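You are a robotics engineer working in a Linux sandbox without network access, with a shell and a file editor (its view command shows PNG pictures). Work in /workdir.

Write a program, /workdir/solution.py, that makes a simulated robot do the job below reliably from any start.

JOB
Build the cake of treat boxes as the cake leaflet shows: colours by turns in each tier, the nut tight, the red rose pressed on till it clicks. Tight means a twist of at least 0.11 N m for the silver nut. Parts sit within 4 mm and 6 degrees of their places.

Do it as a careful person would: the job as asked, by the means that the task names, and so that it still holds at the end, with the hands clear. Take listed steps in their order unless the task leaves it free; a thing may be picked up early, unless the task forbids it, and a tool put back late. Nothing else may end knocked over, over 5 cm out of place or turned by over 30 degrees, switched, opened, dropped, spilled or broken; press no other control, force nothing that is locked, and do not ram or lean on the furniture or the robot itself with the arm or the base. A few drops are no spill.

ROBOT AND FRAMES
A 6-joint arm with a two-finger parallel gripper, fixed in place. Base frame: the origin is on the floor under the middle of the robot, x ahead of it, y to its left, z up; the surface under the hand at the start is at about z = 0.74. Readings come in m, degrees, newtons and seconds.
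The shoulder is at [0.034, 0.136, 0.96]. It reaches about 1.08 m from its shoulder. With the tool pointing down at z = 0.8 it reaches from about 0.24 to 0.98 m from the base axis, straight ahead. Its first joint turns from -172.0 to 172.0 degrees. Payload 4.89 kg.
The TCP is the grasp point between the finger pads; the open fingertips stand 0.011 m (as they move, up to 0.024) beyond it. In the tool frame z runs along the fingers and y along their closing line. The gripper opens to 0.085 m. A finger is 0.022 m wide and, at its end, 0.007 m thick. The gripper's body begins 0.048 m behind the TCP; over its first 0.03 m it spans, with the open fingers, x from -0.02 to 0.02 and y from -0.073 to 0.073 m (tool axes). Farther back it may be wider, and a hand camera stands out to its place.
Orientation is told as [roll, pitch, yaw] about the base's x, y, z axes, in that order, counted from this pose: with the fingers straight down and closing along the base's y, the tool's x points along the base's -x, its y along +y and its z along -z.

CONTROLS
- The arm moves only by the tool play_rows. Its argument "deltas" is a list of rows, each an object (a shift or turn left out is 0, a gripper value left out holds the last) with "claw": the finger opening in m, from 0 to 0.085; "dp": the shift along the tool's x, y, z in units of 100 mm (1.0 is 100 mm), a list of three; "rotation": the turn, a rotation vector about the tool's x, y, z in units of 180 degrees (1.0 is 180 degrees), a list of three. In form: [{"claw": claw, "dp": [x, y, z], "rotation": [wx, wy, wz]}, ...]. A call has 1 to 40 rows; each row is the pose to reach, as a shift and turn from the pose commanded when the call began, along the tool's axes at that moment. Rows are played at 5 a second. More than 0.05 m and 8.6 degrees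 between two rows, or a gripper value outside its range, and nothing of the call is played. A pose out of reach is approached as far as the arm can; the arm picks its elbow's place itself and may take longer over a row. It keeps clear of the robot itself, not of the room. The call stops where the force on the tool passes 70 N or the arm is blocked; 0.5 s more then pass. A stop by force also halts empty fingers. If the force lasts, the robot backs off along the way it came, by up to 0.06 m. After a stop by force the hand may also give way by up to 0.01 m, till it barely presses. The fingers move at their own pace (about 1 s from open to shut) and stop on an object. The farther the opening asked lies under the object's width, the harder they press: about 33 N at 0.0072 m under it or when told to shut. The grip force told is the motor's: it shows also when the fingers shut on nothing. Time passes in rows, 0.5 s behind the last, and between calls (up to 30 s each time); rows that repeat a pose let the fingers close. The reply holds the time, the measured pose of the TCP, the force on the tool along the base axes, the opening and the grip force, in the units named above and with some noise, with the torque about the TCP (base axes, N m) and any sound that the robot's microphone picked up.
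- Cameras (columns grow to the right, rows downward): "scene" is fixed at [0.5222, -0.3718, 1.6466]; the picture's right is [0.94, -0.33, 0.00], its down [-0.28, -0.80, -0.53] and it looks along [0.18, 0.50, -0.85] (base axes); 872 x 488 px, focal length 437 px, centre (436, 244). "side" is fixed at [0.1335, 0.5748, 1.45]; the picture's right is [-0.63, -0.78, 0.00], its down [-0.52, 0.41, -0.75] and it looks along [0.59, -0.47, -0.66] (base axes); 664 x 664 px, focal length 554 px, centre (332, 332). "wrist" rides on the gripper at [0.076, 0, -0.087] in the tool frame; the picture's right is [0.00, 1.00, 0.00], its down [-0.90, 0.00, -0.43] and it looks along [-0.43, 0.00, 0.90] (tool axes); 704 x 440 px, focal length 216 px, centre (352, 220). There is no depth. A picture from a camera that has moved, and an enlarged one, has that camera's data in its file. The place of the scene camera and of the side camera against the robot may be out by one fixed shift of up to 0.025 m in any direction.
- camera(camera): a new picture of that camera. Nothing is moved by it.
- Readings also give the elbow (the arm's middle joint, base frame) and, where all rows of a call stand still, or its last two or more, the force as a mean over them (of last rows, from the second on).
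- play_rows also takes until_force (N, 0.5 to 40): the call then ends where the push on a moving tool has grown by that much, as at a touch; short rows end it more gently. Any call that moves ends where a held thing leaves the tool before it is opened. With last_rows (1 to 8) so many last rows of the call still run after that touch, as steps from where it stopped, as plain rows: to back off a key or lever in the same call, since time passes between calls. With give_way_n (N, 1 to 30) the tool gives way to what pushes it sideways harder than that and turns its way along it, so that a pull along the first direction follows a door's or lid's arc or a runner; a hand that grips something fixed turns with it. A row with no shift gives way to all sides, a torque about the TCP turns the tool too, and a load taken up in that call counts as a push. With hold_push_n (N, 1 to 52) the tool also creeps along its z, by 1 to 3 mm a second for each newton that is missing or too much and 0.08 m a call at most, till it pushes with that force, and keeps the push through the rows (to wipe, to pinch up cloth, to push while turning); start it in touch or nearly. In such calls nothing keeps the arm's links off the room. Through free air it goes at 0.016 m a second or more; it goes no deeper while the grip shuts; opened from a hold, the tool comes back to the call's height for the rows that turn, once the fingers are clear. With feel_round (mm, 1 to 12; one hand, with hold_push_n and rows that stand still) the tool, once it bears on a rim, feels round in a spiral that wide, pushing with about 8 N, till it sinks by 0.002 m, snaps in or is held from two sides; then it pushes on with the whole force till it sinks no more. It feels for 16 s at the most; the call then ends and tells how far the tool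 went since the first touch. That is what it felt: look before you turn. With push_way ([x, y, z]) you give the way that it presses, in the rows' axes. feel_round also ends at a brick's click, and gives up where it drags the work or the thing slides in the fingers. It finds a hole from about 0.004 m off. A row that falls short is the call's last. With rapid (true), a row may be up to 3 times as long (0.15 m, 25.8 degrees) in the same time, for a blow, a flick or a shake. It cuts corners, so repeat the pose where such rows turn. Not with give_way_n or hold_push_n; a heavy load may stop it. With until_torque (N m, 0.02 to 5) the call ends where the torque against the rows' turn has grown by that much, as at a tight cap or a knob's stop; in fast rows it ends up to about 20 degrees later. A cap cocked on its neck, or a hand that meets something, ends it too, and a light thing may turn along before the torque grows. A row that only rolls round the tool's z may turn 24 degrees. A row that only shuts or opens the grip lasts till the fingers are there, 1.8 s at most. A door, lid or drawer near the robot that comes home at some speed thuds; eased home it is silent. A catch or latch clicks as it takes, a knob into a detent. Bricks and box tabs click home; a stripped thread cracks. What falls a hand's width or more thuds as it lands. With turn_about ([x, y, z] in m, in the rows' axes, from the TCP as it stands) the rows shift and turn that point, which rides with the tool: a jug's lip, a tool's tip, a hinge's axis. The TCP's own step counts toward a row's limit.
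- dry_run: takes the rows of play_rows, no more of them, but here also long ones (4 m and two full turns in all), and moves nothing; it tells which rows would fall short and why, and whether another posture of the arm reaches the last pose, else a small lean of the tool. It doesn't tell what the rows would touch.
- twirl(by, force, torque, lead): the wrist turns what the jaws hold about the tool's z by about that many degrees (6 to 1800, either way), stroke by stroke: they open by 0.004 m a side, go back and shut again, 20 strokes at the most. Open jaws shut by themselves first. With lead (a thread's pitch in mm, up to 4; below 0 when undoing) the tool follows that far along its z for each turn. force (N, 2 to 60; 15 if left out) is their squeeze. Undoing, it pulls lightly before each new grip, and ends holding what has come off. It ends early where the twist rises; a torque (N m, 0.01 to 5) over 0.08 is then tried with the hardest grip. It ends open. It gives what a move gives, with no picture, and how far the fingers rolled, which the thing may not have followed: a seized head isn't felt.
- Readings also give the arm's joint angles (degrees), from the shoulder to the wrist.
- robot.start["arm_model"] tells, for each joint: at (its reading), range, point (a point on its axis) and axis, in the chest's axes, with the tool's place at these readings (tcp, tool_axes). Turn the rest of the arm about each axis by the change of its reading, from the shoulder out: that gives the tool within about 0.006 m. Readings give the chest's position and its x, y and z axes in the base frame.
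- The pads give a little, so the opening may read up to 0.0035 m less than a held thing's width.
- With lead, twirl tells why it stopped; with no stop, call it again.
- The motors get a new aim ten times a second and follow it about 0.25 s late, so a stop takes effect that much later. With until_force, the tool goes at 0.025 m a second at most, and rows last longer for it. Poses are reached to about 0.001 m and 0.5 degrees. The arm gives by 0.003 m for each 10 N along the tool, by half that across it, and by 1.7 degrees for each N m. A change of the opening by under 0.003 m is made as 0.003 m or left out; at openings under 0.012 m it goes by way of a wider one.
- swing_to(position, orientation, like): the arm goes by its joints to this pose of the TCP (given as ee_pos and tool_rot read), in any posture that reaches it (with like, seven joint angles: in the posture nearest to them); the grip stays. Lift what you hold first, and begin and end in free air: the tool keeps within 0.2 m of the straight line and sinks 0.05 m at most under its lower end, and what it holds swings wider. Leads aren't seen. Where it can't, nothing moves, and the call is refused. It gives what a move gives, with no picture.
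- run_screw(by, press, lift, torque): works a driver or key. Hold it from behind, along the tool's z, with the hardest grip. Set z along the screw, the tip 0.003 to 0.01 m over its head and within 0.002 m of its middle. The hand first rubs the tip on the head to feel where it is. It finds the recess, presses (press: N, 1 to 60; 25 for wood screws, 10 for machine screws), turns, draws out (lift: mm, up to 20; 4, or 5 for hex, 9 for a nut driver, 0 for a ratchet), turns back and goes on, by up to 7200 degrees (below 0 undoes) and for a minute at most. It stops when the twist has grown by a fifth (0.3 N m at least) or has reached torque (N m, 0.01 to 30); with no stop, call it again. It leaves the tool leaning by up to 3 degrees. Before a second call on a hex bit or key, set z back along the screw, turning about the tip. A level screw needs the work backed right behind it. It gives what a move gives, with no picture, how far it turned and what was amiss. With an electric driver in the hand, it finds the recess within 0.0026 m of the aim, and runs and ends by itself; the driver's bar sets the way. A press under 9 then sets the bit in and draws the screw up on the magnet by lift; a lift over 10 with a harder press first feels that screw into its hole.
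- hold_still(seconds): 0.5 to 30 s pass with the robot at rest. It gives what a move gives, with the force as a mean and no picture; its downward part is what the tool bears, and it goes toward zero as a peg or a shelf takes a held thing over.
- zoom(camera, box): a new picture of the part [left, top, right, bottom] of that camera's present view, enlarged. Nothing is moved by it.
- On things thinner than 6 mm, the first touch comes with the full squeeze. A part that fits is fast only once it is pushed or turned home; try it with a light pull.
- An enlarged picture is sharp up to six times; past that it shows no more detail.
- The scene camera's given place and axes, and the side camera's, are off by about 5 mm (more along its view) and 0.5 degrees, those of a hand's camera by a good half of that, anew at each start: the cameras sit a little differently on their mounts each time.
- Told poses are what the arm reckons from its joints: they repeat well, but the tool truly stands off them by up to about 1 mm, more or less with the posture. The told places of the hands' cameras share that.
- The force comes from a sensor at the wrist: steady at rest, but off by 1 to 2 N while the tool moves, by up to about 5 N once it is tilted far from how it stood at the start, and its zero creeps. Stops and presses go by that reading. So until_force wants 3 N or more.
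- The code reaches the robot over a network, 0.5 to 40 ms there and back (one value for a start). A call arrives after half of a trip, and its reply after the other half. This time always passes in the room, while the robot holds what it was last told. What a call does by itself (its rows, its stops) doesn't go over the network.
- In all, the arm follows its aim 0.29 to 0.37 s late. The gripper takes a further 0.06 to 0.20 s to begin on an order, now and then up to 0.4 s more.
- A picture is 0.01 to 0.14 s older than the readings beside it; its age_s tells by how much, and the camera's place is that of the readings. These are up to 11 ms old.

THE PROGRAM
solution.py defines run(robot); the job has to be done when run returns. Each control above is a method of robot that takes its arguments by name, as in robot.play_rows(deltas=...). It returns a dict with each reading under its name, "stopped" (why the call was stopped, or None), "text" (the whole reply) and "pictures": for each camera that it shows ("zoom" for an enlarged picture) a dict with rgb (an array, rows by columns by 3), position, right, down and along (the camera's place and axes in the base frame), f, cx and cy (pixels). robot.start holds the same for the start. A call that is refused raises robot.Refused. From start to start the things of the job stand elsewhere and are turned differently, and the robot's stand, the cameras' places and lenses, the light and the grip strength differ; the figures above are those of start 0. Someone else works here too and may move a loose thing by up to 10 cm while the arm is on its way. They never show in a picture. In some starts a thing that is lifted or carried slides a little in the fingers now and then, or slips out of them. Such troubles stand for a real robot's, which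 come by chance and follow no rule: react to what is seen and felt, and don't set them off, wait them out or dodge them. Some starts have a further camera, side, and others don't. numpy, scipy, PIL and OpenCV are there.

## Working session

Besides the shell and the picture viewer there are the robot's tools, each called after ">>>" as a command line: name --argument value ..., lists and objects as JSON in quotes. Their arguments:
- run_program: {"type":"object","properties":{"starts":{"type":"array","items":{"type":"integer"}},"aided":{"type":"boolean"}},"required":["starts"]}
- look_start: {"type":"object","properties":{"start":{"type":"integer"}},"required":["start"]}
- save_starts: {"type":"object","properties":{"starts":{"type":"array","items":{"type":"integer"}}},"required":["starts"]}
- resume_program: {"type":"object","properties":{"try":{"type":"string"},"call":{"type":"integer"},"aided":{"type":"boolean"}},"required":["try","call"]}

Start 0 reads:
clock: 0.0
ee_pos: [0.5816, 0.2353, 1.0812]
tool_rot: [-0.1, -0.1, 0.1]
contact_force: [0.0, 0.0, 0.0]
moment: [0.0, 0.0, 0.0]
width: 0.0852
gripper_force: 0.0
joint angles: [10.8, 9.2, 0.0, 89.1, 98.4, 90.1, 10.6]
elbow: [0.125, 0.0199, 1.38]
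chest position: [-0.0, -0.0002, 0.96]
chest axes: [[1.0, 0.0, 0.0], [0.0, 1.0, 0.0], [0.0, 0.0, 1.0]]
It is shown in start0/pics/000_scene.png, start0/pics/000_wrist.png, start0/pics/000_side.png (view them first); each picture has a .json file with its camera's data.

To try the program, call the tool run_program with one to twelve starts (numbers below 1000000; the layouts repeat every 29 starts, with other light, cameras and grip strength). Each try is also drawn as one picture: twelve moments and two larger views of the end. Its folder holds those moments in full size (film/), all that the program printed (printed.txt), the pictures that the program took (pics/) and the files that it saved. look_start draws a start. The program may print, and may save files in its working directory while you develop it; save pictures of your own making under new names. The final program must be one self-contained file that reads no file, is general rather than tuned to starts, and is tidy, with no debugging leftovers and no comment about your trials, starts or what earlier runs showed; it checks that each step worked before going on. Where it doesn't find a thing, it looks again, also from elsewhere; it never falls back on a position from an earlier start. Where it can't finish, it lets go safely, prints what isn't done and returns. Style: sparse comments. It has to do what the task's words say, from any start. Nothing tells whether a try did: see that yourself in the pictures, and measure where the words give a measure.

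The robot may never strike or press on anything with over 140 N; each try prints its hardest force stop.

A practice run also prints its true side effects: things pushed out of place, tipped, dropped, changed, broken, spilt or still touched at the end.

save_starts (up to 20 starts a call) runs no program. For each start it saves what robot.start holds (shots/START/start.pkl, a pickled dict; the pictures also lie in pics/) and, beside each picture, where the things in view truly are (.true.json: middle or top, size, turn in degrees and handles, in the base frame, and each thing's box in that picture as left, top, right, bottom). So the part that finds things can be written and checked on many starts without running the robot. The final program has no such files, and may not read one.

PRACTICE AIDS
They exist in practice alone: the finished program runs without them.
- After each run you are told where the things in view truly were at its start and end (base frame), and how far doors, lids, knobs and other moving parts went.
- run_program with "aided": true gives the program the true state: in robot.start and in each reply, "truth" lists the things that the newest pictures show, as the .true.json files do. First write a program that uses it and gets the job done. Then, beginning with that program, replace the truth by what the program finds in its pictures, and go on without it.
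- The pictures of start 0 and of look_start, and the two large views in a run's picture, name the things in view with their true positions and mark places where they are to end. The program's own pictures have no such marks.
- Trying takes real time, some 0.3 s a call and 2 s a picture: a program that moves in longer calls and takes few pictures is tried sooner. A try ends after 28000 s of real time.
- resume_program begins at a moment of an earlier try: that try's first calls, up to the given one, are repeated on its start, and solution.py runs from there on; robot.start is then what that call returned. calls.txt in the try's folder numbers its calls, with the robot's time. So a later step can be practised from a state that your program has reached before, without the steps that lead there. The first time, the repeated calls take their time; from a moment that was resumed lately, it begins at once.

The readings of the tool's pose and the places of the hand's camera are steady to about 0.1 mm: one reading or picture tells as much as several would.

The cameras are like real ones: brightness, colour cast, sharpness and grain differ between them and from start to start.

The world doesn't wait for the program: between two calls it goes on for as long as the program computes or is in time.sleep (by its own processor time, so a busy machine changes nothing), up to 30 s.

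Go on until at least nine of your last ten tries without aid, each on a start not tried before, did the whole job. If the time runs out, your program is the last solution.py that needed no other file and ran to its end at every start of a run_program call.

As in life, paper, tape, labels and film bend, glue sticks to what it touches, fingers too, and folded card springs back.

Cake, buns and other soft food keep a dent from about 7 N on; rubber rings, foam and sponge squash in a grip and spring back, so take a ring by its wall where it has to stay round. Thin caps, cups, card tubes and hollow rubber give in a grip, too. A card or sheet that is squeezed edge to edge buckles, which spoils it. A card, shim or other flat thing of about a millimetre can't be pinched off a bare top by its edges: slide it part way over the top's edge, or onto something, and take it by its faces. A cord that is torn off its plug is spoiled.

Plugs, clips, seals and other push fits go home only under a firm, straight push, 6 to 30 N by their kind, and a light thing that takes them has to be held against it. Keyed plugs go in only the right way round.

```bash
cd /workdir; ls -laR . | head -50; for f in start0/pics/*.json; do echo $f; cat $f; echo; done; nproc; free -g; python3 --version
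```

```text
.:
total 16
drwxr-xr-x  4 agent agent 4096 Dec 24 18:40 .
drwxr-xr-x 22 root  root  4096 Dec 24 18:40 ..
drwxr-xr-x  2 agent agent 4096 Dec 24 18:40 pics
drwxr-xr-x  3 agent agent 4096 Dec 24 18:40 start0

./pics:
total 8
drwxr-xr-x 2 agent agent 4096 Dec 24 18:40 .
drwxr-xr-x 4 agent agent 4096 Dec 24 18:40 ..

./start0:
total 12
drwxr-xr-x 3 agent agent 4096 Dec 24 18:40 .
drwxr-xr-x 4 agent agent 4096 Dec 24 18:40 ..
drwxr-xr-x 2 agent agent 4096 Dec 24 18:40 pics

./start0/pics:
total 1784
drwxr-xr-x 2 agent agent   4096 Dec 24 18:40 .
drwxr-xr-x 3 agent agent   4096 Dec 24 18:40 ..
-rw-r--r-- 1 agent agent    198 Jan  1  1970 000_scene.json
-rw-r--r-- 1 agent agent 695252 Jan  1  1970 000_scene.png
-rw-r--r-- 1 agent agent    194 Jan  1  1970 000_side.json
-rw-r--r-- 1 agent agent 620878 Jan  1  1970 000_side.png
-rw-r--r-- 1 agent agent    196 Jan  1  1970 000_wrist.json
-rw-r--r-- 1 agent agent 485628 Jan  1  1970 000_wrist.png
start0/pics/000_scene.json
{"position": [0.5222, -0.3718, 1.6466], "right": [0.9428, -0.3335, 0.0], "down": [-0.2833, -0.801, -0.5274], "along": [0.1759, 0.4972, -0.8496], "f": 437.4, "cx": 436.0, "cy": 244.0, "age_s": 0.046}
start0/pics/000_side.json
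{"position": [0.1335, 0.5748, 1.45], "right": [-0.626, -0.7798, 0.0], "down": [-0.5151, 0.4135, -0.7508], "along": [0.5855, -0.47, -0.6606], "f": 553.7, "cx": 332.0, "cy": 332.0, "age_s": 0.037}
start0/pics/000_wrist.json
{"position": [0.5052, 0.2356, 1.1674], "right": [-0.0034, 1.0, -0.0002], "down": [0.9015, 0.0032, 0.4328], "along": [0.4328, 0.0013, -0.9015], "f": 215.8, "cx": 352.0, "cy": 220.0, "age_s": 0.052}
2
               total        used        free      shared  buff/cache   available
Mem:               3           0           3           0           0           3
Swap:              0           0           0
Python 3.13.15
```

View /workdir/start0/pics/000_scene.png

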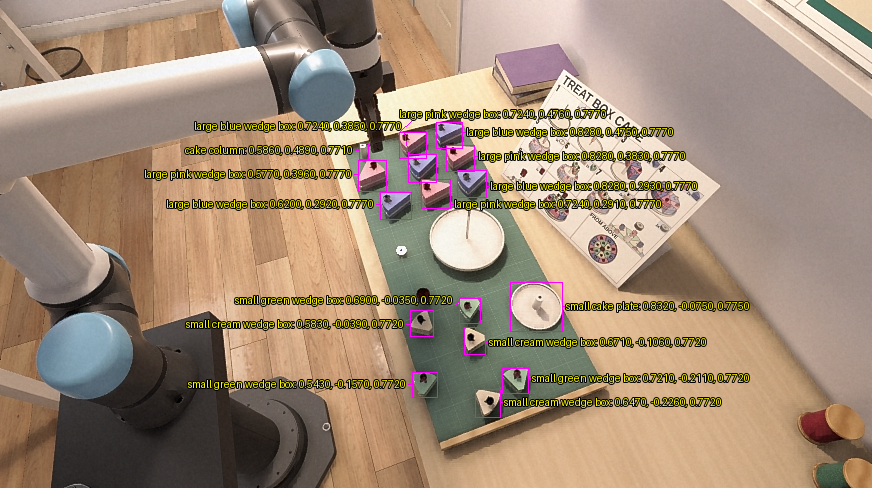

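View /workdir/start0/pics/000_wrist.png

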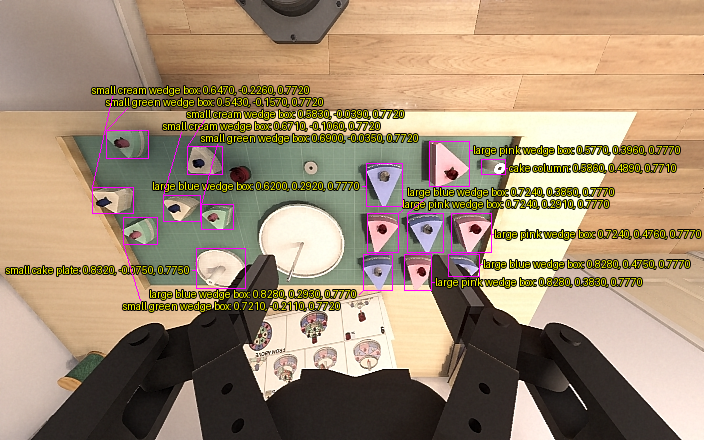

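View /workdir/start0/pics/000_side.png

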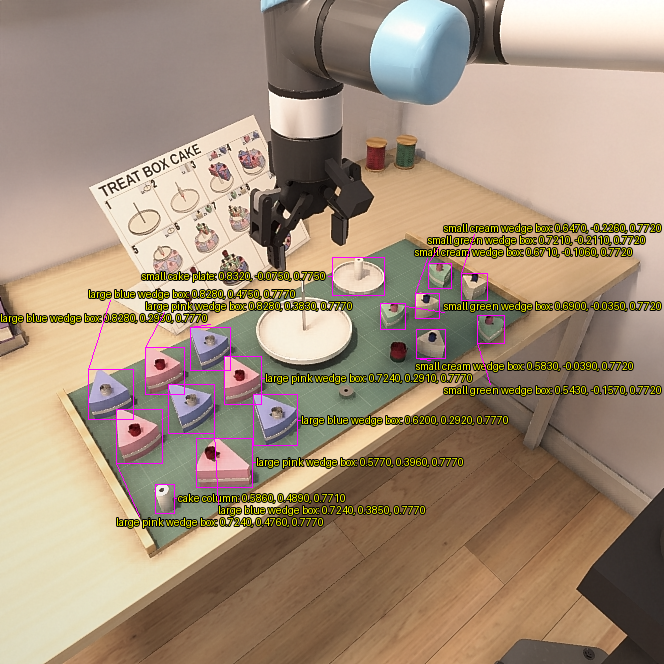

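>>> save_starts --starts '[0,1,2,3,4,5,6,7,8,9,10,11,12,13,14,15,16,17,18,19]'

```text
shots/0: start.pkl, pics/000_scene.true.json, pics/000_wrist.true.json, pics/000_side.true.json
shots/1: start.pkl, pics/000_scene.true.json, pics/000_wrist.true.json, pics/000_side.true.json
shots/2: start.pkl, pics/000_scene.true.json, pics/000_wrist.true.json, pics/000_side.true.json
shots/3: start.pkl, pics/000_scene.true.json, pics/000_wrist.true.json, pics/000_side.true.json
shots/4: start.pkl, pics/000_scene.true.json, pics/000_wrist.true.json, pics/000_side.true.json
shots/5: start.pkl, pics/000_scene.true.json, pics/000_wrist.true.json, pics/000_side.true.json
shots/6: start.pkl, pics/000_scene.true.json, pics/000_wrist.true.json, pics/000_side.true.json
shots/7: start.pkl, pics/000_scene.true.json, pics/000_wrist.true.json, pics/000_side.true.json
shots/8: start.pkl, pics/000_scene.true.json, pics/000_wrist.true.json, pics/000_side.true.json
shots/9: start.pkl, pics/000_scene.true.json, pics/000_wrist.true.json, pics/000_side.true.json
shots/10: start.pkl, pics/000_scene.true.json, pics/000_wrist.true.json, pics/000_side.true.json
shots/11: start.pkl, pics/000_scene.true.json, pics/000_wrist.true.json, pics/000_side.true.json
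shots/12: start.pkl, pics/000_scene.true.json, pics/000_wrist.true.json, pics/000_side.true.json
shots/13: start.pkl, pics/000_scene.true.json, pics/000_wrist.true.json, pics/000_side.true.json
shots/14: start.pkl, pics/000_scene.true.json, pics/000_wrist.true.json, pics/000_side.true.json
shots/15: start.pkl, pics/000_scene.true.json, pics/000_wrist.true.json, pics/000_side.true.json
shots/16: start.pkl, pics/000_scene.true.json, pics/000_wrist.true.json, pics/000_side.true.json
shots/17: start.pkl, pics/000_scene.true.json, pics/000_wrist.true.json, pics/000_side.true.json
shots/18: start.pkl, pics/000_scene.true.json, pics/000_wrist.true.json, pics/000_side.true.json
shots/19: start.pkl, pics/000_scene.true.json, pics/000_wrist.true.json, pics/000_side.true.json
```

```bash
cd /workdir; ls shots shots/0 shots/0/*; cat shots/0/pics/*scene.true.json; python3 -c "
import pickle
d=pickle.load(open('shots/0/start.pkl','rb'))
for k,v in d.items():
    if k!='pictures': print(k,v)
for k,v in d['pictures'].items(): print(k,{a:b for a,b in v.items() if a!='rgb'})
"
```

```text
shots/0/start.pkl

shots:
0
1
10
11
12
13
14
15
16
17
18
19
2
3
4
5
6
7
8
9

shots/0:
pics
start.pkl

shots/0/pics:
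000_scene.json
000_scene.png
000_scene.true.json
000_side.json
000_side.png
000_side.true.json
000_wrist.json
000_wrist.png
000_wrist.true.json
{"time_s": 0.0, "things": [{"name": "cake column", "centre": [0.586, 0.489, 0.771], "size": [0.018, 0.018, 0.043], "yaw": 150.0, "tilt": 0, "foot_top_z": [0.75, 0.793], "box": [359, 143, 368, 159]}, {"name": "small cake plate", "centre": [0.832, -0.075, 0.775], "size": [0.112, 0.112, 0.05], "yaw": -81.0, "tilt": 0, "foot_top_z": [0.75, 0.8], "handles": [[0.832, -0.075, 0.788]], "box": [510, 282, 562, 331]}, {"name": "large blue wedge box", "centre": [0.828, 0.293, 0.777], "size": [0.073, 0.062, 0.055], "yaw": -173.0, "tilt": 0, "foot_top_z": [0.75, 0.805], "handles": [[0.806, 0.29, 0.798]], "box": [457, 170, 486, 197]}, {"name": "large pink wedge box", "centre": [0.724, 0.291, 0.777], "size": [0.073, 0.062, 0.055], "yaw": 171.0, "tilt": 0, "foot_top_z": [0.75, 0.805], "handles": [[0.702, 0.294, 0.798]], "box": [421, 179, 450, 208]}, {"name": "large blue wedge box", "centre": [0.62, 0.292, 0.777], "size": [0.073, 0.062, 0.055], "yaw": -177.0, "tilt": 0, "foot_top_z": [0.75, 0.805], "handles": [[0.598, 0.291, 0.798]], "box": [380, 192, 411, 219]}, {"name": "large pink wedge box", "centre": [0.828, 0.383, 0.777], "size": [0.073, 0.062, 0.055], "yaw": 176.0, "tilt": 0, "foot_top_z": [0.75, 0.805], "handles": [[0.806, 0.385, 0.798]], "box": [446, 145, 474, 171]}, {"name": "large blue wedge box", "centre": [0.724, 0.385, 0.777], "size": [0.073, 0.062, 0.055], "yaw": -170.0, "tilt": 0, "foot_top_z": [0.75, 0.805], "handles": [[0.702, 0.382, 0.798]], "box": [408, 154, 436, 182]}, {"name": "large pink wedge box", "centre": [0.577, 0.396, 0.777], "size": [0.073, 0.062, 0.055], "yaw": 31.0, "tilt": 0, "foot_top_z": [0.75, 0.805], "handles":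 [[0.596, 0.407, 0.798]], "box": [358, 160, 386, 191]}, {"name": "large blue wedge box", "centre": [0.828, 0.475, 0.777], "size": [0.073, 0.062, 0.055], "yaw": 171.0, "tilt": 0, "foot_top_z": [0.75, 0.805], "handles": [[0.806, 0.478, 0.798]], "box": [436, 122, 462, 148]}, {"name": "large pink wedge box", "centre": [0.724, 0.476, 0.777], "size": [0.073, 0.062, 0.055], "yaw": -177.0, "tilt": 0, "foot_top_z": [0.75, 0.805], "handles": [[0.702, 0.475, 0.798]], "box": [399, 132, 426, 158]}, {"name": "small green wedge box", "centre": [0.69, -0.035, 0.772], "size": [0.042, 0.051, 0.045], "yaw": -173.0, "tilt": 0, "foot_top_z": [0.75, 0.795], "handles": [[0.682, -0.036, 0.788]], "box": [459, 298, 480, 323]}, {"name": "small cream wedge box", "centre": [0.671, -0.106, 0.772], "size": [0.042, 0.051, 0.045], "yaw": 163.0, "tilt": 0, "foot_top_z": [0.75, 0.795], "handles": [[0.663, -0.104, 0.788]], "box": [464, 327, 485, 354]}, {"name": "small green wedge box", "centre": [0.721, -0.211, 0.772], "size": [0.042, 0.051, 0.045], "yaw": 83.0, "tilt": 0, "foot_top_z": [0.75, 0.795], "handles": [[0.722, -0.203, 0.788]], "box": [502, 368, 528, 393]}, {"name": "small cream wedge box", "centre": [0.583, -0.039, 0.772], "size": [0.042, 0.051, 0.045], "yaw": 118.0, "tilt": 0, "foot_top_z": [0.75, 0.795], "handles": [[0.579, -0.031, 0.788]], "box": [410, 310, 433, 336]}, {"name": "small green wedge box", "centre": [0.543, -0.157, 0.772], "size": [0.042, 0.051, 0.045], "yaw": 63.0, "tilt": 0, "foot_top_z": [0.75, 0.795], "handles": [[0.546, -0.149, 0.788]], "box": [412, 372, 437, 397]}, {"name": "small cream wedge box", "centre": [0.647, -0.226, 0.772], "size": [0.042, 0.051, 0.045], "yaw": -61.0, "tilt": 0, "foot_top_z": [0.75, 0.795], "handles": [[0.652, -0.234, 0.788]], "box": [475, 389, 500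, 417]}]}stopped None
text clock: 0.0
ee_pos: [0.5816, 0.2353, 1.0812]
tool_rot: [-0.1, -0.1, 0.1]
contact_force: [0.0, 0.0, 0.0]
moment: [0.0, 0.0, 0.0]
width: 0.0852
gripper_force: 0.0
joint angles: [10.8, 9.2, 0.0, 89.1, 98.4, 90.1, 10.6]
elbow: [0.125, 0.0199, 1.38]
chest position: [-0.0, -0.0002, 0.96]
chest axes: [[1.0, 0.0, 0.0], [0.0, 1.0, 0.0], [0.0, 0.0, 1.0]]
clock 0.0
ee_pos [0.5816, 0.2353, 1.0812]
tool_rot [-0.1, -0.1, 0.1]
contact_force [0.0, 0.0, 0.0]
moment [0.0, 0.0, 0.0]
width 0.0852
gripper_force 0.0
joint angles [10.8, 9.2, 0.0, 89.1, 98.4, 90.1, 10.6]
elbow [0.125, 0.0199, 1.38]
chest position [-0.0, -0.0002, 0.96]
chest axes [[1.0, 0.0, 0.0], [0.0, 1.0, 0.0], [0.0, 0.0, 1.0]]
arm_model {'at': [10.77, 9.19, 0.0, 89.09, 98.4, 90.09, 10.63], 'range': [[-170.0, 170.0], [-95.0, 112.0], [0.0, 0.0], [2.0, 164.0], [-66.0, 273.0], [-170.0, 170.0], [-175.0, 175.0]], 'point': [[0.06, 0.0, 0.0], [0.0342, 0.1356, 0.0], [0.0342, 0.1356, 0.0], [0.1254, 0.0196, 0.4195], [0.5065, 0.092, 0.3631], [0.4827, 0.2168, 0.3631], [0.5812, 0.2353, 0.2633]], 'axis': [[0.0, 0.0, 1.0], [-0.1868, 0.9824, 0.0], [0.0, 0.0, 0.0], [-0.1868, 0.9824, 0.0], [0.1868, -0.9824, 0.0], [-0.9824, -0.1868, -0.002], [0.0023, -0.0012, -1.0]], 'slides': [False, False, False, False, False, False, False], 'tcp': [0.5815, 0.2352, 0.1212], 'tool_axes': [[-1.0, -0.0023, -0.0023], [-0.0023, 1.0, -0.0012], [0.0023, -0.0012, -1.0]]}
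scene {'position': array([ 0.5222, -0.3718,  1.6466]), 'right': array([ 0.9428, -0.3335,  0.    ]), 'down': array([-0.2833, -0.801 , -0.5274]), 'along': array([ 0.1759,  0.4972, -0.8496]), 'f': 437.4, 'cx': 436.0, 'cy': 244.0, 'age_s': 0.046}
wrist {'position': array([0.5052, 0.2356, 1.1674]), 'right': array([-3.4e-03,  1.0e+00, -2.0e-04]), 'down': array([0.9015, 0.0032, 0.4328]), 'along': array([ 0.4328,  0.0013, -0.9015]), 'f': 215.8, 'cx': 352.0, 'cy': 220.0, 'age_s': 0.052}
side {'position': array([0.1335, 0.5748, 1.45  ]), 'right': array([-0.626 , -0.7798,  0.    ]), 'down': array([-0.5151,  0.4135, -0.7508]), 'along': array([ 0.5855, -0.47  , -0.6606]), 'f': 553.7, 'cx': 332.0, 'cy': 332.0, 'age_s': 0.037}
```

```bash
cd /workdir; cat > solution.py <<'E'
def run(robot):
    r=robot.zoom(camera="side", box=[80,110,320,350]); print(r["text"])
    r=robot.zoom(camera="side", box=[90,130,210,250])
    r=robot.zoom(camera="side", box=[170,110,290,230])
    r=robot.zoom(camera="scene", box=[490,60,730,300])
    r=robot.zoom(camera="scene", box=[530,90,675,171])
    r=robot.zoom(camera="scene", box=[580,140,725,221])
    r=robot.zoom(camera="scene", box=[510,140,655,221])
    r=robot.zoom(camera="scene", box=[550,200,695,281])
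    r=robot.zoom(camera="wrist", box=[240,280,420,400])
    r=robot.zoom(camera="wrist", box=[230,150,350,290])
    r=robot.zoom(camera="wrist", box=[350,130,530,300])
    r=robot.zoom(camera="side", box=[240,250,430,420])
    print({k:(v if k!='rgb' else v.shape) for k,v in r['pictures']['zoom'].items()})
E
```

```text
(no output)
```

>>> run_program --starts '[0]'

```text
start 0: the program ran to its end; ended at 0 s after 12 calls; force stops 0; side effects: none; picture: runs/002_start0/film.png
truly, at the start (base frame, m): cake column middle [0.586, 0.489, 0.771], turned 150.0 degrees; small cake plate middle [0.832, -0.075, 0.775], turned -81.0 degrees; large blue wedge box middle [0.828, 0.293, 0.777], turned -173.0 degrees; large pink wedge box middle [0.724, 0.291, 0.777], turned 171.0 degrees; large blue wedge box middle [0.62, 0.292, 0.777], turned -177.0 degrees; large pink wedge box middle [0.828, 0.383, 0.777], turned 176.0 degrees; large blue wedge box middle [0.724, 0.385, 0.777], turned -170.0 degrees; large pink wedge box middle [0.577, 0.396, 0.777], turned 31.0 degrees; large blue wedge box middle [0.828, 0.475, 0.777], turned 171.0 degrees; large pink wedge box middle [0.724, 0.476, 0.777], turned -177.0 degrees; small green wedge box middle [0.69, -0.035, 0.772], turned -173.0 degrees; small cream wedge box middle [0.671, -0.106, 0.772], turned 163.0 degrees; small green wedge box middle [0.721, -0.211, 0.772], turned 83.0 degrees; small cream wedge box middle [0.583, -0.039, 0.772], turned 118.0 degrees; small green wedge box middle [0.543, -0.157, 0.772], turned 63.0 degrees; small cream wedge box middle [0.647, -0.226, 0.772], turned -61.0 degrees
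truly, at the end (base frame, m): cake column middle [0.586, 0.489, 0.771], turned 150.0 degrees; small cake plate middle [0.832, -0.075, 0.775], turned -81.0 degrees; large blue wedge box middle [0.828, 0.293, 0.777], turned -173.0 degrees; large pink wedge box middle [0.724, 0.291, 0.777], turned 171.0 degrees; large blue wedge box middle [0.62, 0.292, 0.777], turned -177.0 degrees; large pink wedge box middle [0.828, 0.383, 0.777], turned 176.0 degrees; large blue wedge box middle [0.724, 0.385, 0.777], turned -170.0 degrees; large pink wedge box middle [0.577, 0.396, 0.777], turned 31.0 degrees; large blue wedge box middle [0.828, 0.475, 0.777], turned 171.0 degrees; large pink wedge box middle [0.724, 0.476, 0.777], turned -177.0 degrees; small green wedge box middle [0.69, -0.035, 0.772], turned -173.0 degrees; small cream wedge box middle [0.671, -0.106, 0.772], turned 163.0 degrees; small green wedge box middle [0.721, -0.211, 0.772], turned 83.0 degrees; small cream wedge box middle [0.583, -0.039, 0.772], turned 118.0 degrees; small green wedge box middle [0.543, -0.157, 0.772], turned 63.0 degrees; small cream wedge box middle [0.647, -0.226, 0.772], turned -61.0 degrees
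2.77 times; it has an f, cx and cy of its own
{'position': array([0.1335, 0.5748, 1.45  ]), 'right': array([-0.626 , -0.7798,  0.    ]), 'down': array([-0.5151,  0.4135, -0.7508]), 'along': array([ 0.5855, -0.47  , -0.6606]), 'f': 1935.0, 'cx': 321.5, 'cy': 321.5, 'age_s': 0.024, 'rgb': (664, 664, 3)}
```

```bash
cd /workdir; ls -R runs/002_start0; cat runs/002_start0/calls.txt
```

```text
runs/002_start0:
calls.txt
film
film.png
pics
printed.txt
solution.py

runs/002_start0/film:
00_0s.png
01_0s.png
02_0s.png
03_0s.png
04_0s.png
05_0s.png
06_0s.png
07_0s.png
08_0s.png
09_0s.png
10_0s.png
11_0s.png

runs/002_start0/pics:
000_scene.json
000_scene.png
000_side.json
000_side.png
000_wrist.json
000_wrist.png
001_zoom.json
001_zoom.png
002_zoom.json
002_zoom.png
003_zoom.json
003_zoom.png
004_zoom.json
004_zoom.png
005_zoom.json
005_zoom.png
006_zoom.json
006_zoom.png
007_zoom.json
007_zoom.png
008_zoom.json
008_zoom.png
009_zoom.json
009_zoom.png
010_zoom.json
010_zoom.png
011_zoom.json
011_zoom.png
012_zoom.json
012_zoom.png
1 0.1 s zoom
2 0.1 s zoom
3 0.1 s zoom
4 0.2 s zoom
5 0.2 s zoom
6 0.2 s zoom
7 0.2 s zoom
8 0.3 s zoom
9 0.3 s zoom
10 0.3 s zoom
11 0.4 s zoom
12 0.4 s zoom
```

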